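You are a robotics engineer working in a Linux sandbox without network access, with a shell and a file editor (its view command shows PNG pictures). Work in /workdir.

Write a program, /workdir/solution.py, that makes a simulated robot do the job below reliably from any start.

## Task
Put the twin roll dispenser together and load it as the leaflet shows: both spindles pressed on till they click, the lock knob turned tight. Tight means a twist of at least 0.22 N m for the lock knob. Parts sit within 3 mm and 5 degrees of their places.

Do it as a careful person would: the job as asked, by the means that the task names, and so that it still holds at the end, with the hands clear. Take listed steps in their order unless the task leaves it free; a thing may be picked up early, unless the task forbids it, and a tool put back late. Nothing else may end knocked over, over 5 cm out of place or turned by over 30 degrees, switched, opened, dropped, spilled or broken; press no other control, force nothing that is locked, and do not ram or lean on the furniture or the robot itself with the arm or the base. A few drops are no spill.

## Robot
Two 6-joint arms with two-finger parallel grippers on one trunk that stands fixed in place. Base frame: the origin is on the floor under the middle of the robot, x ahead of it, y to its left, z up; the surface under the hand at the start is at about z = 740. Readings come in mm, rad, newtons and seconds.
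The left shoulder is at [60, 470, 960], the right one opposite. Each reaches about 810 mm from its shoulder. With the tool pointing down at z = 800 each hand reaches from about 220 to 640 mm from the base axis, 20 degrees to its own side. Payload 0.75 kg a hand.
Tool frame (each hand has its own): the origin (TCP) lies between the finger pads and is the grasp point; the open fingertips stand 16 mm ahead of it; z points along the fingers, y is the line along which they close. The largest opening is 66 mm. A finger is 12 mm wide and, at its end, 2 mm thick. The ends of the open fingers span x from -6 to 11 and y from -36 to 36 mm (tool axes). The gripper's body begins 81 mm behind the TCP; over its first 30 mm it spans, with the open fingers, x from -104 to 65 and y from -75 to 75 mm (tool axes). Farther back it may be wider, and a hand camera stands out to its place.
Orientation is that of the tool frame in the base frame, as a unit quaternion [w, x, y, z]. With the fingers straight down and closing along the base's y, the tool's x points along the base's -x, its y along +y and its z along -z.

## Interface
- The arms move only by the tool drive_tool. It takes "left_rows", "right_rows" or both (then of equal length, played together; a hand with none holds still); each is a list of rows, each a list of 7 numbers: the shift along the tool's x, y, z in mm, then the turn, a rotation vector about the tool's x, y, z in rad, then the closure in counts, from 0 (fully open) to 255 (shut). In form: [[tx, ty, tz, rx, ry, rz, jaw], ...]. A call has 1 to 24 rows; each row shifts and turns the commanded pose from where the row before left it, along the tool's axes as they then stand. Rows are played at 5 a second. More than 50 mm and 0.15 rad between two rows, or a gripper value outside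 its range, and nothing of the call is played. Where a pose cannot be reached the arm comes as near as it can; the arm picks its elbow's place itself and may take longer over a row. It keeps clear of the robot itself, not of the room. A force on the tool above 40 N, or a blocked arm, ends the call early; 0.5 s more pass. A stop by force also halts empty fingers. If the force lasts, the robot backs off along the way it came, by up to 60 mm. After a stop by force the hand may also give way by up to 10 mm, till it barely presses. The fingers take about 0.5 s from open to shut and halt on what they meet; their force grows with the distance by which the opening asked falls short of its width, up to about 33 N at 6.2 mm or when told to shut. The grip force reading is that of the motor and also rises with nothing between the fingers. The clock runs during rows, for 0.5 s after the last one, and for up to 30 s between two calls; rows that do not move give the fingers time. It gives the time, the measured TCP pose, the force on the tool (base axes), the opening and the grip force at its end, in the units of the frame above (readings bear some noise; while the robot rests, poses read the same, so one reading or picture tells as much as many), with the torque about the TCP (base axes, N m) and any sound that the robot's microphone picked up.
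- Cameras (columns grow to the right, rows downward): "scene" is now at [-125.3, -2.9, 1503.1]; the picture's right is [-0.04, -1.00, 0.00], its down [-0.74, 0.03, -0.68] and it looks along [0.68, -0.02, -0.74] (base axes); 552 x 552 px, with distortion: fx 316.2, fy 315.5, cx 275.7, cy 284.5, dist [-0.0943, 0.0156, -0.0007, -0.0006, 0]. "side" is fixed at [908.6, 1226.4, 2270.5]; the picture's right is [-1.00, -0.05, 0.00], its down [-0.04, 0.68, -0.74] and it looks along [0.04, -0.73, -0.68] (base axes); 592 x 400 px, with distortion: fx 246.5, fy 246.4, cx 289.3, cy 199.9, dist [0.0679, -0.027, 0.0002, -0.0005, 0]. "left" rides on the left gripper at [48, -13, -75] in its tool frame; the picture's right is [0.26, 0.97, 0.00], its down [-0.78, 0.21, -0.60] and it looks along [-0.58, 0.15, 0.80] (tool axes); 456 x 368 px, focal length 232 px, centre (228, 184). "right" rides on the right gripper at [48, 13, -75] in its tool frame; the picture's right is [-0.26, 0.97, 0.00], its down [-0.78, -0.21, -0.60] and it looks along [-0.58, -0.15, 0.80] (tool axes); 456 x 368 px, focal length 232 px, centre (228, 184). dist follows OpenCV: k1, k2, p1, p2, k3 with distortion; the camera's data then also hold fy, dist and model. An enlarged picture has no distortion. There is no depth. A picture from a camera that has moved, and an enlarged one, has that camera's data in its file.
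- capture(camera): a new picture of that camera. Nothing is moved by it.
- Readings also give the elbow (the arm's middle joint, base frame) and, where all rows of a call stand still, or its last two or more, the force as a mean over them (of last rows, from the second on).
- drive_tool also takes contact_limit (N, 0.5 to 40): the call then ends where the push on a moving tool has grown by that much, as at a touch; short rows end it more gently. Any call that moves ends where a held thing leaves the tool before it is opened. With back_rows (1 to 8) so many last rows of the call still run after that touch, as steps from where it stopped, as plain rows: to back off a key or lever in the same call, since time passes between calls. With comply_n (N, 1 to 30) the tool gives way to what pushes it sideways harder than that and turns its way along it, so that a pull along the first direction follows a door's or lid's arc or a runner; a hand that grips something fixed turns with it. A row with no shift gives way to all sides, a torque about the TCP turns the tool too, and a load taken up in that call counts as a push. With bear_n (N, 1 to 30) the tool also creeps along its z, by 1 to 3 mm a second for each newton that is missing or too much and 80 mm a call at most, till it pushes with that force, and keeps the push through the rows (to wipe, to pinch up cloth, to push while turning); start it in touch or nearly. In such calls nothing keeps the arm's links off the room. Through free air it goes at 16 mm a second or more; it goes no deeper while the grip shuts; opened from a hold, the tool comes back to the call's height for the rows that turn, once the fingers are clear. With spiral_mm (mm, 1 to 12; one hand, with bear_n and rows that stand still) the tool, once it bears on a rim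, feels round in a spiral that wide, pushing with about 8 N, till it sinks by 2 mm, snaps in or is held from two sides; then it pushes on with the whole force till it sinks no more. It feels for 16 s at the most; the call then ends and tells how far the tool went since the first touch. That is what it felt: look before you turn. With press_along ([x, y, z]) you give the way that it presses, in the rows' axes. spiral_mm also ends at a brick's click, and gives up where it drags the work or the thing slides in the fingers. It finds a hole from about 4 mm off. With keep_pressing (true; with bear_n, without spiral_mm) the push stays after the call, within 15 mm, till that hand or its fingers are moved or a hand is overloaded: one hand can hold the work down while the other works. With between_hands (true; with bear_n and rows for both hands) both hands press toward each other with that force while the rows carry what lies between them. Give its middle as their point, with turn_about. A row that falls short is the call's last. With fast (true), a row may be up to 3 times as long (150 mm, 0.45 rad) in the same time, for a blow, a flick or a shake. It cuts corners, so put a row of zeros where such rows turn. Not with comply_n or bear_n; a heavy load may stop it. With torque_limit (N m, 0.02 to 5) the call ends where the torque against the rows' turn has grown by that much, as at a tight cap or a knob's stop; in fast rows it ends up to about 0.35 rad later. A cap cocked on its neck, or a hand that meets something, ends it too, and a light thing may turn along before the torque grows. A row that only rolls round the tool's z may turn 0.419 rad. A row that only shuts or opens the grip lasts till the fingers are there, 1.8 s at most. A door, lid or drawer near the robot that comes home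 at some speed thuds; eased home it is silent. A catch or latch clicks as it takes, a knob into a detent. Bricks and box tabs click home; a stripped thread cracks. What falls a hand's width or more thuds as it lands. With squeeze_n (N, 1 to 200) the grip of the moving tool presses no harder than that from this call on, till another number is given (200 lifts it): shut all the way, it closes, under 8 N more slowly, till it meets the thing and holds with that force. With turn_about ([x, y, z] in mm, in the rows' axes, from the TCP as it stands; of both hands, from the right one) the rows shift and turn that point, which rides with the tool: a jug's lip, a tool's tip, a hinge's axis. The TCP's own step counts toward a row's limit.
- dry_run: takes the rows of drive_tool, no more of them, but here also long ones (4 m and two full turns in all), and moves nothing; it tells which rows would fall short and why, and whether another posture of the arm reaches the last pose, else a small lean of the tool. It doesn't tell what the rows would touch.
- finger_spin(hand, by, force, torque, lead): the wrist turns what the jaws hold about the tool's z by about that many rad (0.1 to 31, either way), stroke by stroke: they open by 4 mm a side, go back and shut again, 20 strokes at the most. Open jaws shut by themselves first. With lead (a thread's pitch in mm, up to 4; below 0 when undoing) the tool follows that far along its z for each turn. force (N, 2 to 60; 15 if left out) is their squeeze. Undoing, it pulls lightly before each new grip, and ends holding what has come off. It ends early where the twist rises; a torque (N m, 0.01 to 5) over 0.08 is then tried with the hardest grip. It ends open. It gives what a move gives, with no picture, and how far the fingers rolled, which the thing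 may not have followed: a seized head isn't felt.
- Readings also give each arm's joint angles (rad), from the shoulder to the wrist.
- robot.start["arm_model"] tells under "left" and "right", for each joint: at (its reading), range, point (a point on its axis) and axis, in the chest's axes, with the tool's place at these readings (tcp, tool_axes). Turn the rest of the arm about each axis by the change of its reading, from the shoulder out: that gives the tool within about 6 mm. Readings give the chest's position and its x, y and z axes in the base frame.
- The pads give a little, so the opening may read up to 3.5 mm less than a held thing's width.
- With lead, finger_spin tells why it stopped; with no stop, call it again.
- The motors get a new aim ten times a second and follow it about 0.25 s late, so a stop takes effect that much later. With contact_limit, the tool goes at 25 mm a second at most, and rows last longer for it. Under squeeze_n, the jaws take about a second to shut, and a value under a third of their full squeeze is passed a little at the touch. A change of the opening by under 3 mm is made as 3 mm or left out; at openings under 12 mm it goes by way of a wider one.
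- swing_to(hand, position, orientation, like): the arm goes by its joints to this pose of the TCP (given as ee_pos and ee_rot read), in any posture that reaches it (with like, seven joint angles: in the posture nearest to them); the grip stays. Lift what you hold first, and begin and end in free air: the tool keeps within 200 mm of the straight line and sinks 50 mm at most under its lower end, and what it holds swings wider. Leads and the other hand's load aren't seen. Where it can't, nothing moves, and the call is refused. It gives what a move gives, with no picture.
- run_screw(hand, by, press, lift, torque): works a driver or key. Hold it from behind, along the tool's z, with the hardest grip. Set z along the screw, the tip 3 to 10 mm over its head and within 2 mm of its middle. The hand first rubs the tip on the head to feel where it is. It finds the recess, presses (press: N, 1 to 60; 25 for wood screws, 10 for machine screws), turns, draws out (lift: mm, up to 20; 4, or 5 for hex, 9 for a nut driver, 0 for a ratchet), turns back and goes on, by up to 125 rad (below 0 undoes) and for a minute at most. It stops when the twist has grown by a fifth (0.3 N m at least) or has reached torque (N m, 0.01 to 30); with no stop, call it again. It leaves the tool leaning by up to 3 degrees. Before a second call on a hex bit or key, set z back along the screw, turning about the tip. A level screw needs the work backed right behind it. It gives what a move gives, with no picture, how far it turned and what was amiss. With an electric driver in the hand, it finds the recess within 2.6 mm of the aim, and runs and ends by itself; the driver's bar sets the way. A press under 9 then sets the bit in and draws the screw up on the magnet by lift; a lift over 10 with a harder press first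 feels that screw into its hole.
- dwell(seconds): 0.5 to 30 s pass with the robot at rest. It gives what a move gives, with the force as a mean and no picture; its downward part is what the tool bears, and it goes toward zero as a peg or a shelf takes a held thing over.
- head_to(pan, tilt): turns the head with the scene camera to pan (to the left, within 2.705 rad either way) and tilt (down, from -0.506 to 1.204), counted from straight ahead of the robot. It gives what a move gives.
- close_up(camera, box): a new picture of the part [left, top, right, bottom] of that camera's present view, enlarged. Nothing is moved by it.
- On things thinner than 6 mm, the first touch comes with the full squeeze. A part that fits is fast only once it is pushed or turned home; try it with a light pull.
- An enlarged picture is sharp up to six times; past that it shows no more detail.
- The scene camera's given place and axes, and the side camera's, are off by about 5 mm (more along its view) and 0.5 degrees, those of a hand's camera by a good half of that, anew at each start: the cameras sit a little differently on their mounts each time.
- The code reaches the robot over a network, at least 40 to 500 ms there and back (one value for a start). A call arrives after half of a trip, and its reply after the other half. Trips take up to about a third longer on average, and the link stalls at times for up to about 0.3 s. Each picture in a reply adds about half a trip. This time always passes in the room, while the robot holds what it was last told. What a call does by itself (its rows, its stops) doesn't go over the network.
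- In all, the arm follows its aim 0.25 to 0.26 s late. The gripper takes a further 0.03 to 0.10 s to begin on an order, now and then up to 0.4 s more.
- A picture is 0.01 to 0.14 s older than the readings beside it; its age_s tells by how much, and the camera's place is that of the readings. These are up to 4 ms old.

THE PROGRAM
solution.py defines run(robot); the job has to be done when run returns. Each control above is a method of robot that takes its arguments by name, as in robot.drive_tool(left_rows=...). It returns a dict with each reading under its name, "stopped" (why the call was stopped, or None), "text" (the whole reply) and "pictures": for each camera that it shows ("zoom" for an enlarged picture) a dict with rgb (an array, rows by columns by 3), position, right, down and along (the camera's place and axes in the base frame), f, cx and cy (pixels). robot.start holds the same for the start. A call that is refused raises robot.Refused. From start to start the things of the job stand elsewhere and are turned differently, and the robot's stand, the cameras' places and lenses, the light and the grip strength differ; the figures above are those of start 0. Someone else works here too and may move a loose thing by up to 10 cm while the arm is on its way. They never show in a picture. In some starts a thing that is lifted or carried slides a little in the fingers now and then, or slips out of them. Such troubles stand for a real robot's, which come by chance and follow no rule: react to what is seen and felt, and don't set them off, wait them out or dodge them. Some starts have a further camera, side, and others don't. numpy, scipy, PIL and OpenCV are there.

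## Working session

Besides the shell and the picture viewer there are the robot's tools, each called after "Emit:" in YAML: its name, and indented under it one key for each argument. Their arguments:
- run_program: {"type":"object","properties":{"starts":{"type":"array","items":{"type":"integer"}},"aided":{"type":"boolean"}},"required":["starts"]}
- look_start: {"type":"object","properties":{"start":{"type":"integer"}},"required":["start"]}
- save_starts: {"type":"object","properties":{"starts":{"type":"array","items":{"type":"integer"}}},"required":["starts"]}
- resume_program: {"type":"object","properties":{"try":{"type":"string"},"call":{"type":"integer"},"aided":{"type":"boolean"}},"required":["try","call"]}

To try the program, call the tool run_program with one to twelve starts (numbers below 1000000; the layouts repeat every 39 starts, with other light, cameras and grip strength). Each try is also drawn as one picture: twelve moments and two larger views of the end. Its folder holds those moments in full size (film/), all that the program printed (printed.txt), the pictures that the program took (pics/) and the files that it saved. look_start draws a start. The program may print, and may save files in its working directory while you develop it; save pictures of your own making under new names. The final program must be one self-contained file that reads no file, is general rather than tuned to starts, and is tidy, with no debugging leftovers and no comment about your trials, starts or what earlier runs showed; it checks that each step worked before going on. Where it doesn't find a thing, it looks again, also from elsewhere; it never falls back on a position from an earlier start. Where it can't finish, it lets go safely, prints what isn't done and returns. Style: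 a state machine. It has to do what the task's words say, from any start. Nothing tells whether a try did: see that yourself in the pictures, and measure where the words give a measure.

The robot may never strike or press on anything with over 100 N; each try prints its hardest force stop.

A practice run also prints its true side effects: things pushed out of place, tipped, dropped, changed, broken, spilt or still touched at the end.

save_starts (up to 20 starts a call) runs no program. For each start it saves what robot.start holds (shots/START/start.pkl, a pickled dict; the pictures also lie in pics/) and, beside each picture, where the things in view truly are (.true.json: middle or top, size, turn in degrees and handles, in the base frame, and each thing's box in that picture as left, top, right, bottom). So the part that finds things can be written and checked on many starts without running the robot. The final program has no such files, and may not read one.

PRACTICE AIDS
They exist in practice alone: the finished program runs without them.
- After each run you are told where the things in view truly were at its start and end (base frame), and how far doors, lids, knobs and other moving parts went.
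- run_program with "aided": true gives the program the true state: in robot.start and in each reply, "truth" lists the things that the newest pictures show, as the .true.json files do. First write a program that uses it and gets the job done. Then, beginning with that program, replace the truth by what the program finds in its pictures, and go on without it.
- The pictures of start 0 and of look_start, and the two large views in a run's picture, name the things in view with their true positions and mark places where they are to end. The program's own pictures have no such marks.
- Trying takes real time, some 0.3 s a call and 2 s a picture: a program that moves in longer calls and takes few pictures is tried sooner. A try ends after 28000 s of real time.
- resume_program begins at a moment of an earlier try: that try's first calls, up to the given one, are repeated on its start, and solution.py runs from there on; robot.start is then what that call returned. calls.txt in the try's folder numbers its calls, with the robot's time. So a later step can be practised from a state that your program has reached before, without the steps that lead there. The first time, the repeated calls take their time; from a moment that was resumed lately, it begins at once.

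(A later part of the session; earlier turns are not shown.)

```bash
cd /workdir && cat src/70_job*
```

```text
# ------------------------------------------------------------------ the job

# Postures for the calibration, for the right arm: x, y, z, then pitch, tilt and roll in degrees.
TOUR = ((340, -470, 960, 0, 0, 0), (330, -250, 1000, -15, 0, 0), (380, -80, 950, 0, 0, -69),
        (420, -130, 960, 22, 0, 75), (520, -300, 950, 15, 0, 143), (520, -440, 960, 0, 0, -143),
        (450, -540, 1000, -10, 0, 75), (400, -350, 950, 0, 22, 29), (420, -220, 950, 0, -22, -29),
        (470, -30, 960, 35, 0, 0))
# Postures from which a hand camera looks behind things.
OUTLOOKS = ((440, -620, 1050, 0, 0, -140), (520, -540, 1050, 30, 0, -140), (480, -380, 1050, 15, 0, -140),
            (580, -260, 1050, 30, 0, -140), (600, -540, 1050, 15, 0, 140))

# The twist reading at which the knob counts as tight: what is asked for, plus the wrist's own friction.
TIGHT = 0.22 + 0.1
LEAD = 1.25 / (2 * np.pi)
# How far above its seat the cover is when its top meets the post.
ON_POST_TIP = 25.0


def tour_posture(x, y, z, pitch, tilt, roll):
    facing = turn(Z, np.arctan2(*(np.array([x, y]) - shoulder("right")[:2])[::-1]))
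    return joints_for("right", shift(x, y, z) @ facing @ turn(X, tilt * DEG) @ pointing(0, pitch * DEG, roll * DEG))


def around(points, margin):
    """Corners of a box around some points."""
    return np.array(list(itertools.product(*zip(points.min(0) - margin, points.max(0) + margin))))


def holds(hand, thing):
    """Whether the shut fingers stand as far apart as the thing is wide."""
    return max(HANDLING[thing.shape].width - 7, 1) < hand.width < HANDLING[thing.shape].width + 7


class Job:
    """The state machine. Each state is a method that does its work and returns the next state.

    After calibrate, each move of a part runs through

        survey -> check -> choose -> approach -> grip -> transport -> ... -> release -> survey

    with these states in the middle, until all seats are filled:

        to a spot on the bench   lower
        spindle                  align -> enter -> press
        brake ring, roll         align -> enter -> lower
        shutter                  align -> slot_in -> confirm_slot
        cover                    align -> close -> drop_in
        lock knob                align -> thread -> regrip <-> screw, then regrip <-> tighten

    search looks for a part that the survey does not show, orient finds out which way round a part
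    stands, and revisit takes up the screwing again. A Trouble leads to recover, too many to give_up.
    """

    MOST_SETBACKS = 12
    MOST_PLANS = 60
    MOST_STROKES = 13

    def __init__(self, robot):
        self.rig, self.bench, self.seats = Rig(robot), Bench(), leaflet()
        self.wood_tones, self.move, self.plans, self.setbacks = {}, None, 0, []
        self.searched, self.strokes, self.snug = False, 0, False

    def run(self, state):
        while state:
            try:
                state = state()
            except (Trouble, ValueError, LookupError, cv2.error) as trouble:
                state = self.after(trouble)

    def after(self, trouble):
        """Count a setback against the present step of the leaflet; gives the state that deals with it."""
        print(f"Setback: {trouble}.")
        self.setbacks.append(len(self.empty))
        if self.move:
            self.move.thing.mishaps += 1
        return self.recover if self.setbacks.count(len(self.empty)) < self.MOST_SETBACKS else self.give_up

    # -------- helpers

    @property
    def plate(self):
        return self.bench.one(PLATE)

    @property
    def empty(self):
        return [seat for seat in self.seats if not seat.part]

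    def load_of(self, hand):
        return next((thing for thing in self.bench.things if thing.carrier is hand), None)

    def travel(self, hand, pose):
        """Take a hand over everything to a pose; with a load it stays as low over that pose as is free."""
        load = self.load_of(hand)
        points = hand_points(hand.width)
        near, wide = (self.bench.relief(margin) for margin in (3, 21))
        if load:
            points = np.vstack([points, carry(inverse(hand.pose), skin(self.bench.with_riders(load), 16))])
            pose = shift(z=wide.depth(pose[None], points)[0] + 40) @ pose
        hand.follow(route(hand, hand.pose, pose, points, near, wide, hand.load)[0])

    def park(self, hand):
        """Take a hand out of the scene camera's way; with a load it stays over the bench."""
        if self.load_of(hand):
            self.travel(hand, self.rig.calibration.tool(hand.side, hand.q * (0, 1, 1, 1, 1, 1)))
        elif abs(hand.q - PARKED).max() > 0.1:
            self.travel(hand, self.rig.calibration.tool(hand.side, PARKED))
            hand.swing(PARKED)

    def prepare(self, view):
        """Make a fresh view ready for finding things in it."""
        view.robot = [body for hand in self.rig.hands.values() for body in hand.bodies(view.camera)]
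        if view.camera == "scene":
            view.robot.append((UPRIGHT, DECK))
        return sort_colours(view, self.bench.region(view), self.wood_tones)

    def look(self, camera, points=None):
        view = self.rig.view(camera, points)
        return [self.prepare(view)] if view else []

    def goal(self, height=0.0):
        """The pose of the moved thing at some height over its goal."""
        return shift(z=height) @ (self.plate.pose if self.move.seat else UPRIGHT) @ self.move.goal

    def tool_at(self, height):
        return self.goal(height) @ inverse(self.move.thing.local)

    def height(self):
        return self.move.thing.middle[2] - carry(self.goal(), self.move.thing.shape.middle[None])[0, 2]

    def poise(self, height, tolerance=0.9):
        """Hold the thing just above its goal, as exactly as the arm can."""
        self.move.hand.settle(self.tool_at(height), tolerance, self.move.thing.local[:3, 3])

    def sink(self, floor, force=9.0, step=9.0, most=20):
        """Lower the held thing to a height over its goal, or till a force holds it up; gives the height.

        Where it stalls, the arm pushes harder, by most newtons at the most.
        """
        hand, push = self.move.hand, 0
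        while (height := self.height()) > floor + 2 and push <= most:
            hand.go(self.tool_at(max(height - step, floor)), 4, push)
            self.confirm_hold()
            if self.height() > height - 1:
                if hand.forces[2] > force:
                    break
                push, step = push + 5, min(step, 5)
        return self.height()

    def feel_way_on(self, mouth, **gently):
        """Lower the held thing past a height at which it may catch; if it does, try a little to each side."""
        move, goal = self.move, self.move.goal
        for radius, angle in [(0, 0), *itertools.product((1.7, 3.2), np.arange(0, 720, 144) * DEG)]:
            move.goal = shift(radius * np.cos(angle), radius * np.sin(angle)) @ goal
            if radius:
                self.poise(mouth + 5)
            if self.sink(mouth - 7, **gently) < mouth - 4:
                return
        raise Trouble(f"the {move.thing.shape.name} does not find its way on")

    def let_go(self):
        hand = self.move.hand
        hand.load = 0.0
        hand.go(hand.pose, push=0)
        hand.open(HANDLING[self.move.thing.shape].opening)

    def set_down(self, hand, thing):
        """Carry a held thing to a free spot, if there is a way, and lower it there until it rests."""
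        with contextlib.suppress(Trouble):
            if move := Strategy(self.rig, self.bench, self.seats).putting_aside(thing):
                hand.follow(Planner(self.rig, self.bench, thing).carrying(move, hand.pose)[0])
        below = shift(z=TABLE - thing.points[:, 2].min()) @ thing.pose
        self.move = Move(0, hand, thing, inverse(thing.local), below, 0)
        with contextlib.suppress(Trouble):
            self.sink(-2)
        self.release()

    def confirm_hold(self):
        if not holds(self.move.hand, self.move.thing):
            raise Trouble(f"the {self.move.thing.shape.name} is not in the hand")

    def inspect(self, plate_too=True):
        """Look where the plate is and how the held thing lies in the fingers.

        If it is hidden, or has not shown in several grips, it is taken to lie as it was gripped.
        """
        hand, thing = self.move.hand, self.move.thing
        points = around(np.vstack([thing.points, self.plate.points]), 12)
        views = self.look(hand.side, points) + self.look("scene", points)
        if plate_too:
            self.inspect_plate(views)
        before, fits = thing.local, []
        for slide, swing in itertools.product((0, 10), (0, -12, 12, -24, 24)):
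            thing.pose = shift(z=-slide) @ hand.pose @ turn(Y, swing * DEG) @ before
            score = judge(thing, views, self.bench.hiding(thing), IN_HAND, frame=hand.pose)
            if score is None and not fits:
                thing.local = before
                return
            fits.append(((score or 0) - 0.18 * bool(swing) - 0.1 * bool(slide), coverage(views[0], thing), thing.local))
            if (score or 0) > 0.65:
                break
        most = max(entry[1] for entry in fits) + 1
        score, _, thing.local = max(fits, key=lambda entry: entry[0] + 1.5 * entry[1] / most)
        if score < FAINT:
            thing.local = before
            if thing.mishaps < 4:
                thing.mishaps += 1
                raise Trouble(f"the {thing.shape.name} does not show in the hand")

    def inspect_plate(self, views):
        """Refit the plate. Under the cover its edges mislead, so there only a clear shift counts."""
        plate, before = self.plate, self.plate.pose
        enough = max(SURE - 0.1 * self.move.thing.mishaps, FAINT)
        score = self.bench.track(plate, views, enough)
        if score is not None and score < enough:
            raise Trouble("the back plate is no longer where it was")
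        if self.move.thing.shape is COVER and length(plate.points - carry(before, PLATE.points)).max() < 4:
            plate.pose = before

    def side_views(self, thing, bearings):
        """Look at a thing's long sides with the moving hand's camera, toward some bearings; the handiest first."""
        hand = self.move.hand
        hand.jaw = 0
        bearings, skews, gaps = np.reshape(np.meshgrid(bearings, (-0.45, 0, 0.45), (40, 100, 160)), (3, -1))
        facings = shift(*thing.pose[:3, 3]) @ turn(Z, bearings + skews)
        tools = facings @ shift(-thing.shape.high[1] - gaps, 0, 240) @ pointing(0)
        costs = strain(self.rig.calibration.joints(hand.side, tools)) + abs(skews) + 80 / gaps
        costs[self.bench.relief(21).depth(tools, hand_points(hand.OPENING)) > -30] = np.inf
        for i in np.argsort(costs)[:min(np.isfinite(costs).sum(), 4)]:
            self.travel(hand, tools[i])
            yield self.look(hand.side, around(thing.points, 20))

    # -------- states

    def calibrate(self):
        """Fit the errors of the cameras and the arms to the grain of the bench."""
        rig, calibration = self.rig, self.rig.calibration
        for hand in rig.hands.values():
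            hand.swing(PARKED)
        tiles = [rig.picture("scene", around(np.array([[x, y, TABLE]]), (125, 125, 0)))
                 for x in (370, 660) for y in range(-560, 561, 280)]
        given = picture_pose(tiles[0])
        grain = BenchMap([View("scene", tile, given) for tile in tiles])
        for side, hand in rig.hands.items():
            for x, y, *rest in TOUR if not calibration.knows(side) else ():
                hand.swing(tour_posture(x, y - 25 * (len(self.setbacks) % 3), *rest))
                picture = rig.picture(side)
                view = View(side, picture, picture_pose(picture))
                if matches := grain.locate(view):
                    calibration.add(view, picture_pose(picture), hand.q, matches, given)
            hand.swing(PARKED)
        if not all(map(calibration.knows, SIDES)):
            raise Trouble("a hand camera does not recognise the bench")
        calibration.solve(given)
        return self.survey

    def survey(self):
        """With the arms out of the way, find where everything stands."""
        bench = self.bench
        for hand in self.rig.hands.values():
            self.park(hand)
        tiles = [self.rig.view("scene", around(np.array([[560, y, TABLE]]), (350, 190, 0)))
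                 for y in (-185, 185, -555, 555)]
        view = BenchMap(tiles).view
        if not bench.top.any():
            bench.outline_top(view)
        bench.update(self.prepare(view))
        return self.check if self.plate else self.search

    def check(self):
        """See that the part that was put on last sits in its place; if not, it is loose again.

        The spindles and the knob are known to be fast by their click and by the twist.
        """
        seat = self.move and self.move.seat
        if not seat or not seat.part or seat.shape in (SPINDLE, KNOB):
            return self.choose
        part = seat.part
        views = self.look("scene", around(np.vstack([part.points, self.plate.points]), 12))
        if seat.shape is not COVER:
            self.bench.track(self.plate, views)
        if seat.shape is SHUTTER:
            views += next(self.side_views(part, heading(self.plate.pose) + np.pi / 2), [])
        seen = self.bench.find_over(part, views, seat.mouth + 12)
        self.park(self.move.hand)
        if seen and seen.middle[2] < part.middle[2] + 5 and lean(seen.pose) < 6 * DEG:
            return self.choose
        seat.part = None
        self.bench.things.remove(part)
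        self.bench.dropped.add(part.shape)
        if seen:
            self.bench.things.append(seen)
        raise Trouble(f"the {seat.shape.name} does not sit in its place")

    def search(self):
        """Look for missing parts from above, with the hand cameras."""
        bench = self.bench
        self.searched = True
        for hand in [hand for hand in self.rig.hands.values() if not self.load_of(hand)]:
            for x, y, *attitude in OUTLOOKS:
                if bench.missing():
                    self.travel(hand, self.rig.calibration.tool(hand.side, tour_posture(x, y, *attitude)))
                    bench.search(self.look(hand.side)[0])
            self.park(hand)
        for shape in (PLATE, self.empty[0].shape):
            if not bench.loose(shape):
                raise Trouble(f"the {shape.name} does not show")
        return self.choose

    def choose(self):
        """Plan the next move: a part to its seat or to a stopover, or the plate into better reach."""
        if not self.empty:
            print("The dispenser is put together and loaded.")
            return None
        if self.strokes:
            return self.revisit
        self.plans += 1
        if self.plans > self.MOST_PLANS:
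            return self.give_up
        shape = self.empty[0].shape
        if not self.bench.loose(shape) or (self.bench.missing() and not self.searched):
            return self.search
        unfinished = self.move if self.move and self.load_of(self.move.hand) else None
        self.move = Strategy(self.rig, self.bench, self.empty).next_move() or unfinished
        if not self.move:
            raise Trouble(f"there is no way to fit the {shape.name}")
        if self.move.thing.carrier:
            return self.transport
        return self.approach if self.move.thing.oriented else self.orient

    def orient(self):
        """Look at the cover's long sides from close by, until it is clear which of them has the window."""
        cover = self.move.thing
        for views in self.side_views(cover, heading(cover.pose) + np.array([90, 270]) * DEG):
            if self.bench.reorient(cover, views) > 0.05:
                break
        cover.oriented = True
        return self.choose

    def approach(self):
        """Bring the open hand over the thing and see that it is still there, the way round that it was taken to be."""
        move, hand, thing = self.move, self.move.hand, self.move.thing
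        self.park(next(other for other in self.rig.hands.values() if other is not hand))
        hand.jaw = hand.counts(HANDLING[thing.shape].opening)
        self.travel(hand, shift(z=PICK_HOVER) @ thing.pose @ move.grip)
        before, points = Thing(thing.shape, thing.pose), around(thing.points, 15)
        views = self.look(hand.side, points) + self.look("scene", points)
        if thing.shape.tumbles and thing.shape in self.bench.dropped:
            self.bench.find_rest(thing, views)
        score = self.bench.track(thing, views)
        if lies(thing.pose):
            self.bench.reorient(thing, views)
        if length(as_step(inverse(before.pose) @ thing.pose)[3:]) > 25 * DEG:
            return self.choose
        if score is not None and score < SURE or length(thing.middle - before.middle) > 10:
            raise Trouble(f"the {thing.shape.name} is no longer where it was")
        return self.grip

    def grip(self):
        """Lower the fingers around the thing, step by step in case they meet something, and shut them."""
        move, hand, thing = self.move, self.move.hand, self.move.thing
        way, pick = HANDLING[thing.shape], thing.pose @ move.grip
        hand.settle(shift(z=PICK_HOVER - 10) @ pick, 2.0)
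        for height in (20, 4):
            hand.go(shift(z=height) @ pick, 8)
            if hand.pose[2, 3] > pick[2, 3] + height + 6:
                raise Trouble(f"the fingers met something over the {thing.shape.name}")
        hand.settle(pick, 1.2)
        self.rig.clicked = False
        hand.open(0, squeeze_n=way.squeeze)
        self.confirm_hold()
        thing.put_on(hand)
        thing.local = shift(y=inverse(move.grip)[1, 3] - thing.local[1, 3]) @ thing.local
        hand.load = self.bench.mass(thing)
        return self.transport

    def transport(self):
        """Carry the thing over everything until it is right above its goal."""
        move, hand = self.move, self.move.hand
        move.grip = inverse(move.thing.local)
        path, _ = Planner(self.rig, self.bench, move.thing).carrying(move, hand.pose)
        if move.seat:
            path = path[:(length(path[:, :2, 3] - path[-1, :2, 3]) < 0.3).argmax() + 1]
        hand.follow(path)
        self.confirm_hold()
        return self.align if move.seat else self.lower

    def align(self):
        """Set the thing just over its seat by what the cameras show."""
        move, hand, thing = self.move, self.move.hand, self.move.thing
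        for _ in range(4):
            planned = self.tool_at(0)
            self.inspect()
            if length(carry(planned, FINGER.points) - carry(self.tool_at(0), FINGER.points)).max() > 12:
                return self.choose
            miss = length(thing.points - carry(self.goal(move.hover), thing.shape.points)).max()
            if self.height() > move.hover + 10:
                hand.go(self.tool_at(self.height()))
            self.poise(move.hover)
            if miss < 3:
                break
        return {SHUTTER: self.slot_in, COVER: self.close, KNOB: self.thread}.get(thing.shape, self.enter)

    def enter(self):
        """Start the thing onto its peg or spindle."""
        self.feel_way_on(self.move.seat.mouth)
        return self.press if self.move.thing.shape is SPINDLE else self.lower

    def lower(self):
        """Lower the thing to where it is let go, and see that nothing holds it off the bench."""
        move = self.move
        if self.sink(move.rise + 6 if move.seat and move.rise else -2) > move.rise + 8 and not move.seat:
            self.inspect(plate_too=False)
            if self.height() > move.rise + 8 and move.thing.mishaps < 2:
                raise Trouble(f"the {move.thing.shape.name} does not reach the bench")
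        return self.release

    def close(self):
        """Lower the cover over the rolls, with its front wall well clear of the shutter, and onto the post."""
        move, hand = self.move, self.move.hand
        for height in range(130, 35, -13):
            aim = self.goal(height) @ shift(y=-5) @ inverse(move.thing.local)
            hand.go(aim, 5)
            if length(hand.pose[:3, 3] - aim[:3, 3]) > 7:
                raise Trouble("the cover met something on its way down")
        self.poise(ON_POST_TIP + 6)
        self.feel_way_on(ON_POST_TIP, step=4.5, most=5)
        return self.drop_in

    def drop_in(self):
        """Lower the cover into the plate's rim; where it lands on the rim, lift it and try it turned a little."""
        move, hand, goal = self.move, self.move.hand, self.move.goal
        for twist in (0, 0.4, -0.4, 0, 0.8, -0.8, 1.3, -1.3, 2, -2):
            move.goal = goal @ turn(Z, twist * DEG)
            self.poise(14)
            if self.sink(-2, step=3.5, most=5) < 1.5:
                return self.release
            hand.go(self.tool_at(16), 4, push=0)
            self.inspect(plate_too=False)
        raise Trouble("the cover does not drop into the plate's rim")

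    def slot_in(self):
        """Dip the shutter's corner under the fingers into the slot, slide it to the slot's end and set it upright."""
        move, hand, mouth = self.move, self.move.hand, self.move.seat.mouth
        grip = inverse(move.thing.local)
        end = np.sign(grip[0, 3])
        corner = shift(end * SHUTTER.high[0])

        def lead(inset, across, height, tilt):
            hand.go(self.goal(height) @ slanted(grip, inset, across, tilt), 2, push=0)
            return (inverse(self.goal() @ corner) @ move.thing.pose @ corner)[:3, 3]

        inset = 7 + 7 * (move.thing.mishaps % 2)
        for offset in (0, 1.7, -1.7, 0, 3, -3):
            lead(inset, offset, mouth + 5, 8)
            hand.settle(self.goal(mouth + 5) @ slanted(grip, inset, offset), 1.0, (move.thing.local @ corner)[:3, 3])
            height, stalls = mouth + 5, 0
            while height > mouth - 5.5 and stalls < 2:
                before, (_, across, height) = height, lead(inset, offset, height - 4.5, 8)
                stalls += height > before - 1
            if stalls < 2 and abs(across) < 5:
                along, across, height = lead(-5, across, mouth - 7, 7)
                if height < mouth - 2:
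                    break
        else:
            raise Trouble("the shutter does not find its slot")
        lead(-end * along - 1, across, mouth - 6, -1)
        goal, move.goal = move.goal, move.goal @ shift(along, across)
        self.sink(-2)
        move.goal = goal
        return self.confirm_slot

    def confirm_slot(self):
        """See that the shutter's lower edge is all the way down in the slot before it is let go."""
        felt = self.height()
        self.inspect()
        corners = np.outer((-1, 1), SHUTTER.high * (1, 0, 0))
        misses = carry(inverse(self.goal()) @ self.move.thing.pose, corners) - corners
        allowed = 7 + 2 * self.move.thing.mishaps
        if felt > 5 or (abs(misses) > (allowed, 4.5, allowed)).any():
            raise Trouble("the shutter does not stand in its slot")
        return self.release

    def press(self):
        """Push a spindle down until it clicks."""
        hand = self.move.hand
        for push in range(14, 85, 7):
            if self.rig.clicked or hand.go(self.tool_at(max(0, self.height() - 4)), 4, push)["stopped"]:
                break
        hand.go(self.tool_at(max(0, self.height())), push=0)
        if not self.rig.clicked:
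            raise Trouble("the spindle did not click")
        return self.release

    def thread(self):
        """Set the knob on the post with the wrist turned back, and see that a first stroke draws it on."""
        move, hand, knob = self.move, self.move.hand, self.move.thing
        hand.roll(-hand.ROLL_RANGE - hand.rolled, 0.41)
        move.goal = move.goal @ turn(Z, heading(knob.pose) - heading(self.goal()))
        aim = np.zeros(2)
        for _ in range(4):
            hand.settle(shift(*aim) @ self.tool_at(move.seat.mouth + 3), 0.6, knob.local[:3, 3])
            touch = self.sink(0, 5, 3)
            miss = (knob.pose - self.goal())[:2, 3]
            aim -= 0.5 * miss
            if length(miss) < 1:
                break
        stroke = np.arange(0, 2 * hand.ROLL_RANGE, 0.14)
        hand.follow(self.goal(touch - 1 - LEAD * stroke) @ turn(Z, -stroke) @ inverse(knob.local), push=9)
        if 0.5 < touch - self.height() < 3.5:
            self.strokes = 1
            self.inspect()
            if length((knob.pose - self.goal())[:2, 3]) < 1.8:
                return self.regrip
        self.strokes = 0
        hand.roll(-hand.ROLL_RANGE - 0.2 - hand.rolled, 0.41)
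        hand.go(shift(z=12) @ hand.pose, 3, push=0)
        raise Trouble("the lock knob does not catch the thread")

    def screw(self):
        """Turn the knob by one stroke, pushing so that the dispenser does not turn along."""
        hand = self.move.hand
        hand.bear_down(8)
        self.snug = bool(hand.roll(hand.ROLL_RANGE - hand.rolled, 0.24, torque_limit=0.15)["stopped"])
        return self.regrip

    def tighten(self):
        """Turn the snug knob on in small steps until the twist shows that it is tight."""
        hand, twists, held = self.move.hand, [0], 0
        hand.bear_down(12)
        while len(twists) < 16 and held < TIGHT + 0.08 and self.height() > -4:
            hand.roll(0.08, 0.1)
            twists.append(hand.twist)
            held = max(held, np.mean(twists[-2:]))
        self.snug = held > TIGHT / 2
        return self.release if held > TIGHT else self.regrip

    def regrip(self):
        """Let the knob go, turn the wrist back and take the knob again where the camera shows it."""
        hand, knob = self.move.hand, self.move.thing
        self.let_go()
        knob.put_on(self.plate)
        self.strokes += 1
        if self.strokes > self.MOST_STROKES:
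            return self.give_up
        hand.roll(-KNOB.period * int((hand.ROLL_RANGE + 0.1 + hand.rolled) / KNOB.period), 0.41)
        seen = Thing(KNOB, shift(*knob.pose[:3, 3]) @ turn(Z, heading(knob.pose)))
        views = self.look(hand.side, around(knob.points, 10))
        if (judge(seen, views, [], ON_POST) or 0) > SURE:
            knob.pose = seen.pose
        yaw = heading(hand.pose) + wrap(6 * (heading(knob.pose) - heading(hand.pose))) / 6
        hand.settle(shift(*knob.pose[:3, 3] + (0, 0, 24)) @ turn(Z, yaw) @ turn(X, np.pi), 1.0)
        hand.open(0)
        knob.put_on(hand)
        if not holds(hand, knob) or self.strokes > 6 and not self.snug and self.height() > 5:
            self.strokes = 0
            raise Trouble("the lock knob is not on the thread")
        return self.tighten if self.snug else self.screw

    def revisit(self):
        """Come back to the knob that is on the post but not yet tight."""
        self.travel(self.move.hand, self.goal(35) @ self.move.grip)
        return self.regrip

    def release(self):
        """Open the fingers and note where the thing now is."""
        move, thing = self.move, self.move.thing
        self.let_go()
        thing.put_on(self.plate if move.seat else None)
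        thing.pose = self.goal()
        if move.seat:
            move.seat.part = thing
        return self.survey

    def recover(self):
        """Let go of what is not properly held or must not be lifted, and take stock."""
        if self.move:
            hand, thing, seat = self.move.hand, self.move.thing, self.move.seat
            if thing.carrier is hand and self.strokes:
                thing.put_on(self.plate)
            elif thing.carrier is hand and seat and seat.shape is SPINDLE and self.rig.clicked:
                return self.release
            elif thing.carrier is hand and not holds(hand, thing):
                if seat and seat.shape not in (SPINDLE, KNOB) and length((thing.pose - self.goal())[:2, 3]) < 12:
                    return self.release
                self.bench.drop(thing)
            if not self.load_of(hand):
                self.let_go()
        return self.survey if self.rig.calibration.values.any() else self.calibrate

    def give_up(self):
        """Put down what is held, take the hands away and tell what is left."""
        print("Not done:", ", ".join(seat.shape.name for seat in self.empty) + ".")
        with contextlib.suppress(Trouble):
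            self.recover()
        for hand in self.rig.hands.values():
            with contextlib.suppress(Trouble):
                if load := self.load_of(hand):
                    self.set_down(hand, load)
                self.park(hand)
        return None


def run(robot):
    job = Job(robot)
    job.run(job.calibrate)
```

```bash
cd /workdir && cat src/60_plan*
```

```text
# ----------------------------------------------------------------- planning

@dataclass
class Handling:
    """How a kind of part is held.

    One of the spots (in the part's frame) is brought to one of the contacts (in the
    tool frame) with the fingers leaning by one of the pitches (degrees). They come
    and go with the opening, and hold the width with the squeeze (N).
    """
    spots: list
    contacts: list
    pitches: range
    width: float
    opening: float
    squeeze: float = 200.0


HANDLING = {
    PLATE: Handling([(0, 0, 131)], [(4, 0, 7)], range(-20, 56, 15), 8, 36),
    SPINDLE: Handling([(0, 0, z) for z in (20, 70, 84)], [(4, 0, 4)], range(-45, 56, 10), 36, 62),
    RING: Handling([(0, 0, 8)], [(4, 0, 9.5)], range(-30, 41, 10), 56, 66),
    ROLL: Handling([(0, 0, 80), (0, 0, 90)], [(4, -36, 5), (4, 36, 5)], range(-30, 31, 15), 30, 46, 8),
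    SHUTTER: Handling([(x, 0, 80) for x in (-28, 28)], [(4, 0, 8)], range(-40, 41, 10), 4, 12),
    COVER: Handling([(0, 0, 123)], [(4, 0, 10)], range(-30, 41, 10), 42, 60),
    KNOB: Handling([(0, 0, 15)], [(0, 0, 7)], range(-40, 41, 20), 33, 46),
}
PICK_HOVER = 50.0
FARTHEST = 690.0
CLEARING = 2.0
PARKED = np.array([-0.78, -0.39, 1.9, 0.0, 1.63, 0.0])


@dataclass(eq=False)
class Seat:
    """A part's place in the plate's frame.

    A hand serves it up to reach from its shoulder. The part starts to go in
    at mouth above it, and may be let go from drop above it.
    """
    shape: Shape
    pose: np.ndarray
    reach: float
    mouth: float
    drop: float = 0.0
    part: Thing = None

    def goals(self):
        """The poses in the plate's frame in which a part fills this seat."""
        period = self.shape.period if self.shape in (SHUTTER, COVER) else 15 * DEG
        return self.pose @ turn(Z, np.arange(0, 2 * np.pi - 0.01, period))


def leaflet():
    """The seats in the order in which they are filled."""
    pegs = (-PEG_X, PEG_X)
    return [*(Seat(SPINDLE, shift(x, 0, FLOOR), 690, 16) for x in pegs),
            *(Seat(RING, shift(x, 0, FLOOR), 670, 104, 30) for x in pegs),
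            *(Seat(ROLL, shift(x, 0, FLOOR + 10), 585, 94, 36) for x in pegs),
            Seat(SHUTTER, shift(*SLOT), 570, 13.6),
            Seat(COVER, shift(z=FLOOR), 640, POST_TOP - FLOOR),
            Seat(KNOB, shift(z=FLOOR + 131), 570, 8)]


@dataclass(eq=False)
class Move:
    """A hand takes a thing by a grip (the tool's pose in the thing's frame) to a goal.

    With a seat the goal is in the plate's frame; without one it is a spot on the bench.
    The hand lets go from rise above the goal.
    """
    cost: float
    hand: Hand
    thing: Thing
    grip: np.ndarray
    goal: np.ndarray
    rise: float
    seat: Seat = None

    @property
    def hover(self):
        return self.seat.mouth + 7 if self.seat else 22.0


@functools.cache
def hand_points(width):
    return skin(gripper_bodies(width), 11)


def distance_from(side, poses):
    return length(poses[..., :2, 3] - shoulder(side)[:2])


def grips_for(thing):
    """Tool poses in a thing's frame by which it can be taken as it stands."""
    way, pose = HANDLING[thing.shape], thing.pose
    if lies(pose):
        skews = np.add.outer((0, 180), (-28, -14, 0, 14, 28)).reshape(-1, 1) * DEG
        facings = turn(Z, np.arctan2(pose[1, 2], pose[0, 2]) + skews) @ turn(X, np.array([-15, 0, 15]) * DEG)
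    else:
        axes = make_pose(pose[:3, :3], 0) @ turn(X, np.pi * (lean(pose) > 90 * DEG))
        facings = axes @ turn(Z, np.arange(0, 360, {SHUTTER: 180, KNOB: 60}.get(thing.shape, 15)) * DEG)
    attitudes = (facings.reshape(-1, 1, 4, 4) @ pointing(0, np.array(way.pitches) * DEG)).reshape(-1, 4, 4)
    tools = np.concatenate([shift(*spot) @ attitudes @ shift(*-np.array(contact))
                            for spot in carry(pose, np.array(way.spots)) for contact in way.contacts])
    tips = carry(tools, np.array([[x, side * (way.opening / 2 + 2), 16] for x in (-2, 10) for side in (-1, 1)]))
    back = np.maximum(thing.points[:, 2].min() + 1.5 - tips[..., 2].min(1), 0) / -tools[:, 2, 2]
    grips = (inverse(pose) @ tools @ shift(z=-back))[way.contacts[0][2] + back < 13.5]
    if thing.shape is ROLL:
        # Upright fingers go deep into the core; leaning ones would meet its rim there.
        grips = grips[(lean(grips) > 174 * DEG) == (grips[:, 2, 3] < 88)]
    if thing.shape is KNOB:
        # The lobes of a lying knob are turned any way, so it is set upright before it gets the grip for the post.
        grips = grips[(abs(grips[:, 2, 1]) < 0.05) & ~(lies(pose) & (lean(grips) > 174 * DEG))]
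    if thing.shape is SPINDLE:
        points = carry(grips, hand_points(way.opening))
        beside = (points[..., 2] > -3) & (points[..., 2] < SPINDLE.high[2] + 3)
        grips = grips[~(beside & (length(points[..., :2]) < SPINDLE.high[0] + 2.5)).any(1)]
    return grips


def grip_costs(shape, grips, seated):
    """What speaks against some grips, for a part that goes to its seat or that is only put down."""
    if shape is SPINDLE:
        skew, off_middle = abs(grips[:, 2, 1]), abs(grips[:, 2, 3] - 70)
        return np.where(seated & ((skew > 0.12) | (off_middle > 25)), np.inf, 6 * skew + off_middle / 30)
    if shape in (ROLL, KNOB):
        return np.where(lean(grips) > 174 * DEG, 0, np.inf if seated else 1)
    return 0.5 * grips[:, 0, 1] ** 2 * (shape is COVER)


def slanted(grips, inset=7.0, across=0.0, tilt=8.0):
    """Grips on the shutter once it is slanted about its corner under the fingers and set off from the slot's end."""
    end = np.sign(grips[..., 0, 3])
    corner = shift(end * SHUTTER.high[0])
    return corner @ shift(-end * inset, across) @ turn(Y, end * tilt * DEG) @ inverse(corner) @ grips


def platform_depth(hand, tools, points):
    """How deep the robot takes its gripper to be in its platform; it goes by its own readings."""
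    return KEEP_OUT.depth(tool_pose(hand.side, hand.rig.calibration.joints(hand.side, tools)), points)


def levelled(poses, share):
    """Tool poses turned about the wrist, so that from the first to the last the load tilts no more than it must."""
    upward = unit(np.outer(1 - share, poses[0, 2, :3]) + np.outer(share, poses[-1, 2, :3]))
    upward = np.einsum("nij,nj->ni", poses[:, :3, :3], upward)
    righting = unit(np.cross(upward, (0, 0, 1))) * np.arccos(upward[:, 2:].clip(-1, 1))
    wrists = poses @ shift(z=-HAND)
    wrists[:, :3, :3] = Rotation.from_rotvec(righting).as_matrix() @ wrists[:, :3, :3]
    return wrists @ shift(z=HAND)


def arch_over(hand, poses, points, near, wide, load):
    """Raise a crossing until some points clear the near relief and, if the arm reaches, are well above the wide one.

    Gives the way up, across and down, the clearance that it lacks, and whether it is sound.
    """
    steps = np.arange(len(poses))
    slope = 10 * np.maximum(abs(steps - steps[:, None]) - 1, 0)
    ends = poses[[0, -1]]
    easy = min(575, 595 - 80 * load)
    stretches = length(hand.wrists(shift(z=near.depth(ends, points).clip(0) + 12) @ ends)).clip(easy, 601)
    stretches = np.interp(steps / steps[-1], (0, 0.4, 0.6, 1), (stretches[0], easy, easy, stretches[1]))

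    def arch(need):
        lift = (need.clip(0, 300) - slope).max(1)
        return np.minimum(np.maximum.accumulate(lift), np.maximum.accumulate(lift[::-1])[::-1])

    def raised(heights, at=steps):
        """Joint angles and poses that the arm takes to raise some poses, and how far it strays from the vertical."""
        aims = shift(z=heights) @ poses[at]
        q = hand.joints(aims, stretches[at])
        tools = hand.rig.calibration.tool(hand.side, q)
        miss = (tools - aims)[..., :3, :]
        return q, tools, length(miss[..., 3]) + 300 * length(miss[..., 2])

    ladder = np.arange(0, 240, 8.0)
    ceiling = np.r_[0, ladder][(raised(ladder[:, None])[2] < 60).cumprod(0).sum(0)]
    lift = least = wanted = np.zeros(len(poses))
    for again in range(3):
        _, tools, stray = raised(lift)
        if stray.max() > 1 or not again:
            touching = np.maximum(near.depth(tools, points) + 1.3 * near.margin,
                                  platform_depth(hand, tools, hand_points(hand.OPENING)) + 8)
            least = np.maximum(least, arch(lift + touching))
            wanted = np.maximum(wanted, arch(lift + wide.depth(tools, points) + 32))
            lift = np.maximum(least, np.minimum(wanted, (ceiling + slope).min(1)))
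    up, down = (np.r_[np.linspace(0, height, int(height / 16) + 2), height] for height in lift[[0, -1]])
    q, path, stray = raised(np.r_[up, lift[::3], down[::-1]], np.r_[[0] * len(up), steps[::3], [-1] * len(down)])
    sound = (within_limits(q, 0.08).all() and abs(np.diff(q, axis=0)).max() < 0.45 and stray.max() < 80
             and (near.depth(path[stray > 5], points) < 0).all())
    return path, np.maximum(wanted - lift, 0).mean() + stray.mean() / 8, sound


def route(hand, start, end, points, near, wide, load=0.0):
    """Tool poses from start to end that take some points over a relief, and whether that way is sound.

    The heavier the load, the less the arm stretches on the way.
    """
    first, last = hand.joints(np.array([start, end]))
    rows = int((abs(last - first) / (0.045, 0.08, 0.08, 0.1, 0.1, 0.1)).max()) + 4
    share = (1 - np.cos(np.linspace(0, np.pi, 3 * rows + 1))) / 2
    ways = []
    for level, tuck in itertools.product((True, False), (0, 0.3, 0.6)):
        bulge = np.outer(np.sin(np.pi * share), (0, -tuck, tuck, 0, 0, 0))
        poses = hand.rig.calibration.tool(hand.side, first + np.outer(share, last - first) + bulge)
        path, lack, sound = arch_over(hand, levelled(poses, share) if level else poses, points, near, wide, load)
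        ways.append((not sound, not level if sound else level, lack + 5 * tuck, path))
        if sound and lack < 1.5 or tuck == 0.6 and not min(way[0] for way in ways):
            break
    flawed, *_, path = min(ways, key=lambda way: way[:3])
    return path, not flawed


class Planner:
    """Finds moves for one thing among all the others."""

    def __init__(self, rig, bench, thing):
        self.rig, self.bench, self.thing = rig, bench, thing
        self.tight, self.near, self.wide = (bench.relief(margin, thing) for margin in (3, 9, 21))
        self.points = hand_points(HANDLING[thing.shape].opening)
        if thing.carrier:
            self.grips, self.picking = inverse(thing.local)[None], {thing.carrier: np.zeros(1)}
        else:
            grips = grips_for(thing)
            variety = min(thing.mishaps, 3) * np.random.default_rng(thing.mishaps).random(len(grips))
            tools = thing.pose @ grips
            picking = {hand: self.effort(hand, tools, variety + self.lifting(hand, tools), PICK_HOVER)[0]
                       for hand in rig.hands.values()}
            usable = np.isfinite(list(picking.values())).any(0)
            self.grips = grips[usable]
            self.picking = {hand: cost[usable] for hand, cost in picking.items() if np.isfinite(cost).any()}

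    def lifting(self, hand, tools):
        """What it costs that the shoulder may stall in lifting the thing from some tool poses."""
        excess = burden(hand.side, self.rig.calibration.joints(hand.side, tools), self.bench.mass(self.thing)) - 10.5
        return np.where(excess < 1.3, 14 * np.maximum(excess, 0) ** 2, np.inf)

    def strain(self, hand, tools, hover):
        """How awkward tool poses are; the heavier the thing, the more bent the elbow has to be."""
        q, above = (self.rig.calibration.joints(hand.side, shift(z=height) @ tools) for height in (0, hover))
        cost = strain(q) + strain(above) + 0.6 * (np.pi - lean(tools)) ** 2
        bend = q[..., 2] - 0.2 - 1.15 * self.bench.mass(self.thing)
        return np.where(bend > 0, cost + 40 * np.maximum(0.25 - bend, 0) ** 2, np.inf)

    def effort(self, hand, tools, cost, hover, drop=0.0):
        """Some costs plus what it takes to reach tool poses, and how far above each the hand has to stop."""
        cost = cost + np.zeros(tools.shape[:-2])
        cost[np.isfinite(cost)] += self.strain(hand, tools[np.isfinite(cost)], hover)
        tried = np.isfinite(cost) & (cost <= np.sort(cost, axis=None)[:1200][-1])
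        rise, crowded = np.full(cost.shape, np.inf), np.zeros(cost.shape)
        rise[tried] = np.maximum(self.tight.depth(tools[tried], self.points) + 1, 0)
        clear = rise <= drop
        clear[clear] = platform_depth(hand, tools[clear], self.points) < 0
        crowded[clear] = self.near.depth(tools[clear], self.points) > rise[clear]
        return np.where(clear, cost + rise / 25 + crowded, np.inf), rise

    def moves(self, goals, goal_costs, seat=None):
        """The best few moves of each hand to one of the goals."""
        frame = self.bench.one(PLATE).pose if seat else UPRIGHT
        hover, drop = (seat.mouth + 10, seat.drop) if seat else (PICK_HOVER, 8 * bool(self.thing.carrier))
        for hand, picking in self.picking.items() if len(goals) else ():
            cost = goal_costs[:, None] + picking + grip_costs(self.thing.shape, self.grips, bool(seat))
            if self.thing.shape is ROLL:
                # A roll swings round to leaning fingers, so its goal has to be in reach of upright ones too.
                cost[np.ix_(distance_from(hand.side, frame @ goals) > 560, lean(self.grips) < 174 * DEG)] = np.inf
            if self.thing.shape is SHUTTER and seat:
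                cost += self.strain(hand, frame @ goals[:, None] @ slanted(self.grips), hover)
            cost, rise = self.effort(hand, frame @ goals[:, None] @ self.grips, cost, hover, drop)
            for i in np.argsort(cost.min(1))[:12]:
                for j in np.argsort(cost[i])[:2]:
                    if np.isfinite(cost[i, j]):
                        yield Move(cost[i, j], hand, self.thing, self.grips[j], goals[i], rise[i, j], seat)

    def to_seats(self, seats):
        return [move for seat in seats for move in self.moves(seat.goals(), np.zeros(len(seat.goals())), seat)]

    def free_spots(self, rest, yaws, room, gone=()):
        """Poses in which the thing would rest on bare wood with some room around it, once some parts are gone."""
        x, y = np.mgrid[240:640:15, -660:661:15].reshape(2, -1, 1)
        spots = (shift(x, y, TABLE) @ turn(Z, yaws)).reshape(-1, 4, 4)
        free = cv2.erode(np.uint8(self.bench.bare), disc(6 / CELL)) > 0
        free &= self.bench.relief(room, self.thing, *gone).heights <= TABLE
        rim = cv2.convexHull(np.float32(carry(rest, self.thing.shape.points)[:, :2]))[:, 0]
        rim = along_loop(np.pad(rim, ((0, 0), (0, 1))), 20)[0]
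        for scale in (0, 0.33, 0.67, 1):
            centred = rim.mean(0) + scale * (rim - rim.mean(0))
            spots = spots[Relief.lookup(free, carry(spots, centred)).all(1)]
        return spots @ rest

    def crowding(self, spots, room, gone=()):
        """What it costs that some spots have no room around them; the knob rolls, so it also shuns the bench's edge."""
        cost = 1.0 * (self.bench.relief(room, self.thing, *gone).depth(spots, self.thing.shape.points[::3]) > 5)
        if self.thing.shape is KNOB:
            inland = CELL * cv2.distanceTransform(np.uint8(self.bench.top), cv2.DIST_L2, 3)
            cost += np.maximum(150 - Relief.lookup(inland, spots[:, :3, 3]), 0) / 50
        return cost

    def to_stopover(self, seats, station):
        """Moves that put the thing down where a hand can take it on to a seat of the plate at a station."""
        shape = self.thing.shape
        if shape is SHUTTER or not self.picking:
            return []
        grips = grips_for(Thing(shape, shift(z=TABLE) @ shape.rests[0]))
        goals = station @ np.concatenate([seat.goals() for seat in seats])
        fitting = {hand: self.effort(hand, goals[:, None] @ grips, grip_costs(shape, grips, True),
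                                     seats[0].mouth + 10, seats[0].drop)[0].min(0) for hand in self.rig.hands.values()}
        fitting = {hand: cost for hand, cost in fitting.items() if np.isfinite(cost).any()}
        spots = self.free_spots(shape.rests[0], np.arange(0, 360, 30) * DEG, 15)
        for hands in (self.picking, fitting):
            spots = spots[sum((distance_from(hand.side, spots) < FARTHEST for hand in hands), np.zeros(len(spots))) > 0]
        spots = spots[~in_the_way(shape, spots, station, 12)]
        spots = np.random.default_rng(0).permutation(spots)[:400]
        onward = np.full(len(spots), np.inf)
        for hand, cost in fitting.items():
            tools = spots[:, None] @ grips[np.isfinite(cost)]
            onward = np.minimum(onward, (cost[np.isfinite(cost)] + self.strain(hand, tools, PICK_HOVER)).min(1))
        onward += self.crowding(spots, 36) + in_the_way(shape, spots, station, 60)
        return list(self.moves(spots, onward + 3))

    def aside(self, parts, rest):
        """Moves that put the thing down well away from some parts; a held shutter goes back into its block."""
        if self.thing.shape is SHUTTER:
            slots = self.bench.one(BLOCK).pose @ turn(Z, np.array([0, np.pi])) @ SHUTTER.rests[0]
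            return list(self.moves(slots, np.zeros(2))) if self.thing.carrier else []
        spots = np.random.default_rng(0).permutation(self.free_spots(rest, np.arange(0, 360, 30) * DEG, 21))[:400]
        nearest = np.min([length(spots[:, :3, 3] - thing.middle) for thing in (*parts, self.bench.one(PLATE))], 0)
        return list(self.moves(spots, np.maximum(400 - nearest, 0) / 50 + self.crowding(spots, 45)))

    def to_station(self, seats, limit, movable):
        """Moves that bring the plate to where its remoteness and the clearing of that spot cost less than a limit."""
        plate = self.thing
        spots = self.free_spots(UPRIGHT, heading(plate.pose) + np.arange(-180, 180, 10) * DEG, 15, movable)
        costs = remoteness(self.bench, seats, spots)
        spots, costs = spots[costs < limit], costs[costs < limit]
        costs += sum(CLEARING * in_the_way(part.shape, part.pose, spots) for part in movable)
        spots, costs = spots[costs < limit], costs[costs < limit]
        costs += abs(wrap(heading(spots) - heading(plate.pose))) + length(spots[:, :3, 3] - plate.pose[:3, 3]) / 400
        costs += 1.5 * self.crowding(spots, 30, movable) + 1.0 * self.crowding(spots, 60, movable)
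        best = np.argsort(costs)
        best = np.r_[best[:150], best[150::len(best) // 300 + 1]]
        return list(self.moves(spots[best], costs[best]))

    def carrying(self, move, start):
        """The route by which a move carries its thing from a tool pose to above its goal."""
        frame = self.bench.one(PLATE).pose if move.seat else UPRIGHT
        points = carry(inverse(self.thing.pose @ move.grip), skin(self.bench.with_riders(self.thing), 16))
        return route(move.hand, start, shift(z=move.hover) @ frame @ move.goal @ move.grip,
                     np.vstack([self.points, points]), self.near, self.wide, self.bench.mass(self.thing))

    def works(self, move):
        """Whether the hand gets to the thing, and with it to the goal."""
        pick = self.thing.pose @ move.grip
        parked = self.rig.calibration.tool(move.hand.side, PARKED)
        return self.carrying(move, pick)[1] and (self.thing.carrier or route(
            move.hand, parked, shift(z=PICK_HOVER) @ pick, self.points, self.near, self.wide)[1])


def in_the_way(shape, poses, stations, room=0.0):
    """Whether a part would be under the plate at a station, or too near it to be picked up later."""
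    corners = shape.points[::len(shape.points) // 24 + 1]
    points = carry(inverse(stations) @ poses, np.vstack([corners * (1, 1, share) for share in (0.25, 0.5, 0.75, 1)]))
    gap = (abs(points[..., :2]) - PLATE.high[:2]).max(-1).min(-1)
    return gap < room + (70 if shape is KNOB else 18)


def remoteness(bench, seats, plate_poses):
    """How hard it would be to fill some seats with the plate at these poses.

    The plate can be moved again before the closing, so until then the closing counts no more
    than such a move; with both rolls on, that move is about as much as an arm can lift.
    """
    loading = closing = 0
    for seat in seats:
        costs = []
        parts = bench.loose(seat.shape)
        distances = np.array([[distance_from(side, part.pose) for part in parts] or [0] for side in SIDES])
        for side, far in zip(SIDES, (distances > np.maximum(FARTHEST, distances.min(0))).mean(1)):
            beyond = distance_from(side, plate_poses @ seat.pose) - seat.reach
            costs.append((np.maximum(beyond + 60, 0) / 45) ** 2 + 20 * (beyond > 0)
                         + far * {SHUTTER: 100, ROLL: 40, KNOB: 20, COVER: 10}.get(seat.shape, 4))
        if seat.shape in (SHUTTER, COVER, KNOB):
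            closing = closing + np.minimum(*costs)
        else:
            loading = loading + np.minimum(*costs)
    rolls = sum(seat.shape is ROLL for seat in seats)
    return loading + np.minimum(closing, (np.inf, 25, 12)[rolls] + closing / 40)


@contextlib.contextmanager
def supposing(thing, local, carrier=None):
    """Plan as if a thing stood somewhere else."""
    before, thing.carrier, thing.local = (thing.carrier, thing.local), carrier, local
    yield
    thing.carrier, thing.local = before


def first_that_works(options, sequel=None, tries=8):
    """The cheapest of some (move, planner) pairs that works and after which the sequel finds a way on."""
    for move, planner in sorted(options, key=lambda option: option[0].cost):
        if not planner.works(move):
            continue
        if move.seat or not sequel:
            return move
        with supposing(move.thing, move.goal):
            goes_on = sequel(move.thing)
        tries -= 1
        if goes_on or not tries:
            return move if goes_on else None
    return None


class Strategy:
    """Chooses the next move toward filling the empty seats in their order.

    The plate is brought to a station that both hands reach well; small parts that lie there
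    are put aside first. Then each part goes to its seat, by a stopover if it needs another grip.
    """

    def __init__(self, rig, bench, empty):
        self.rig, self.bench, self.empty = rig, bench, empty
        self.plate, self.shape = bench.one(PLATE), empty[0].shape

    def seats(self, shape):
        return [seat for seat in self.empty if seat.shape is shape]

    def next_move(self):
        held = next((thing for thing in self.bench.things if isinstance(thing.carrier, Hand)), None)
        if held:
            return self.going_on(held)
        for stray in filter(self.bench.astray, self.bench.things):
            if move := self.going_on(stray):
                return move
        parts = self.bench.loose(self.shape)
        if self.shape is KNOB:
            return self.fitting(parts) or self.turning_over(*parts) or self.making_room(parts)
        movable = [part for shape in (SPINDLE, RING, ROLL, KNOB) for part in self.bench.loose(shape)]
        hurdle = np.interp(self.bench.mass(self.plate), (0.27, 0.6, 0.7), (3, 8, 18))
        move = self.shifting_plate(remoteness(self.bench, self.empty, self.plate.pose) - hurdle, movable)
        if self.shape is COVER and not move and not self.knob_follows():
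            move = (self.clearing(self.bench.one(KNOB), self.plate.pose, lambda _: self.knob_follows())
                    or self.shifting_plate(np.inf, movable, lambda _: self.fitting(parts) and self.knob_follows()))
        return (move or self.fitting(parts) or self.making_room(parts)
                or self.shifting_plate(np.inf, movable, lambda _: self.fitting(parts)))

    def going_on(self, part):
        """The best move for a part in the hand or astray; after repeated mishaps it is put down for a new grip."""
        if part is self.plate:
            return self.shifting_plate(np.inf, []) or self.putting_aside(part)
        move = part.shape is self.shape and self.fitting([part])
        if part.shape is SHUTTER or move and not (part.carrier and part.mishaps > 1):
            return move
        return self.clearing(part, self.plate.pose) or self.putting_aside(part) or move

    def putting_aside(self, part):
        """A move that puts a part down anywhere, in any way that it can rest."""
        planner = Planner(self.rig, self.bench, part)
        for rest in part.shape.rests + part.shape.tumbles:
            if move := first_that_works([(move, planner) for move in planner.aside([], rest)]):
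                return move
        return None

    def turning_over(self, knob, far=True):
        """A move that lays an overturned knob on its side, from where it can be set upright, or that leads to one."""
        if lean(knob.pose) < 30 * DEG:
            return None
        planner = Planner(self.rig, self.bench, knob)
        on_side, on_top = ([(move, planner) for move in planner.aside([], rest)] for rest in KNOB.tumbles[::2])
        return (first_that_works(on_side, lambda _: self.fitting([knob]), 16)
                or far and first_that_works(on_top, lambda _: self.turning_over(knob, False)))

    def knob_follows(self):
        """Whether the knob can still be fitted once the cover is on and the plate cannot be moved any more."""
        with supposing(self.bench.one(COVER), self.empty[0].pose, self.plate):
            return not self.bench.one(KNOB) or Strategy(self.rig, self.bench, self.empty[1:]).next_move()

    def fitting(self, parts, stopovers=True):
        """The best move for one of some parts toward its seat."""
        seats, planners = self.seats(self.shape), [Planner(self.rig, self.bench, part) for part in parts]
        options = [(move, planner) for planner in planners for move in planner.to_seats(seats)]
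        move = first_that_works(options)
        if stopovers and (not move or move.cost > 4.5):
            options += [(move, planner) for planner in planners for move in planner.to_stopover(seats, self.plate.pose)]
            move = first_that_works(options, lambda part: self.fitting([part], False))
        return move

    def clearing(self, part, station, sequel=None):
        """A move that takes a part out of the way of the plate at a station."""
        planner = Planner(self.rig, self.bench, part)
        moves = planner.to_stopover(self.seats(part.shape), station)
        return first_that_works([(move, planner) for move in moves], sequel, 3)

    def making_room(self, parts):
        """A move of a neighbour after which one of some parts can be fitted."""
        others = [thing for thing in self.bench.things
                  if thing.shape is not self.shape and self.seats(thing.shape) and not thing.carrier]
        for thing in sorted(others, key=lambda thing: min(length(thing.middle - part.middle) for part in parts))[:3]:
            planner = Planner(self.rig, self.bench, thing)
            options = [(move, planner) for move in planner.aside(parts, thing.shape.rests[0])]
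            if move := first_that_works(options, lambda _: self.fitting(parts), 2):
                return move
        return None

    def shifting_plate(self, limit, movable, sequel=None):
        """A move of the plate to a station that costs less than a limit, or of a part that lies there."""
        planner = Planner(self.rig, self.bench, self.plate)
        moves = planner.to_station(self.empty, limit, movable) if limit > 0 else []
        for move in sorted(moves, key=lambda move: move.cost)[:24:2]:
            blockers = [part for part in movable if in_the_way(part.shape, part.pose, move.goal)]
            if not first_that_works([(move, planner)], None if blockers else sequel):
                continue
            if not blockers:
                return move
            if all(clearings := [self.clearing(part, move.goal) for part in blockers]):
                return min(clearings, key=lambda clearing: clearing.cost)
        return None
```

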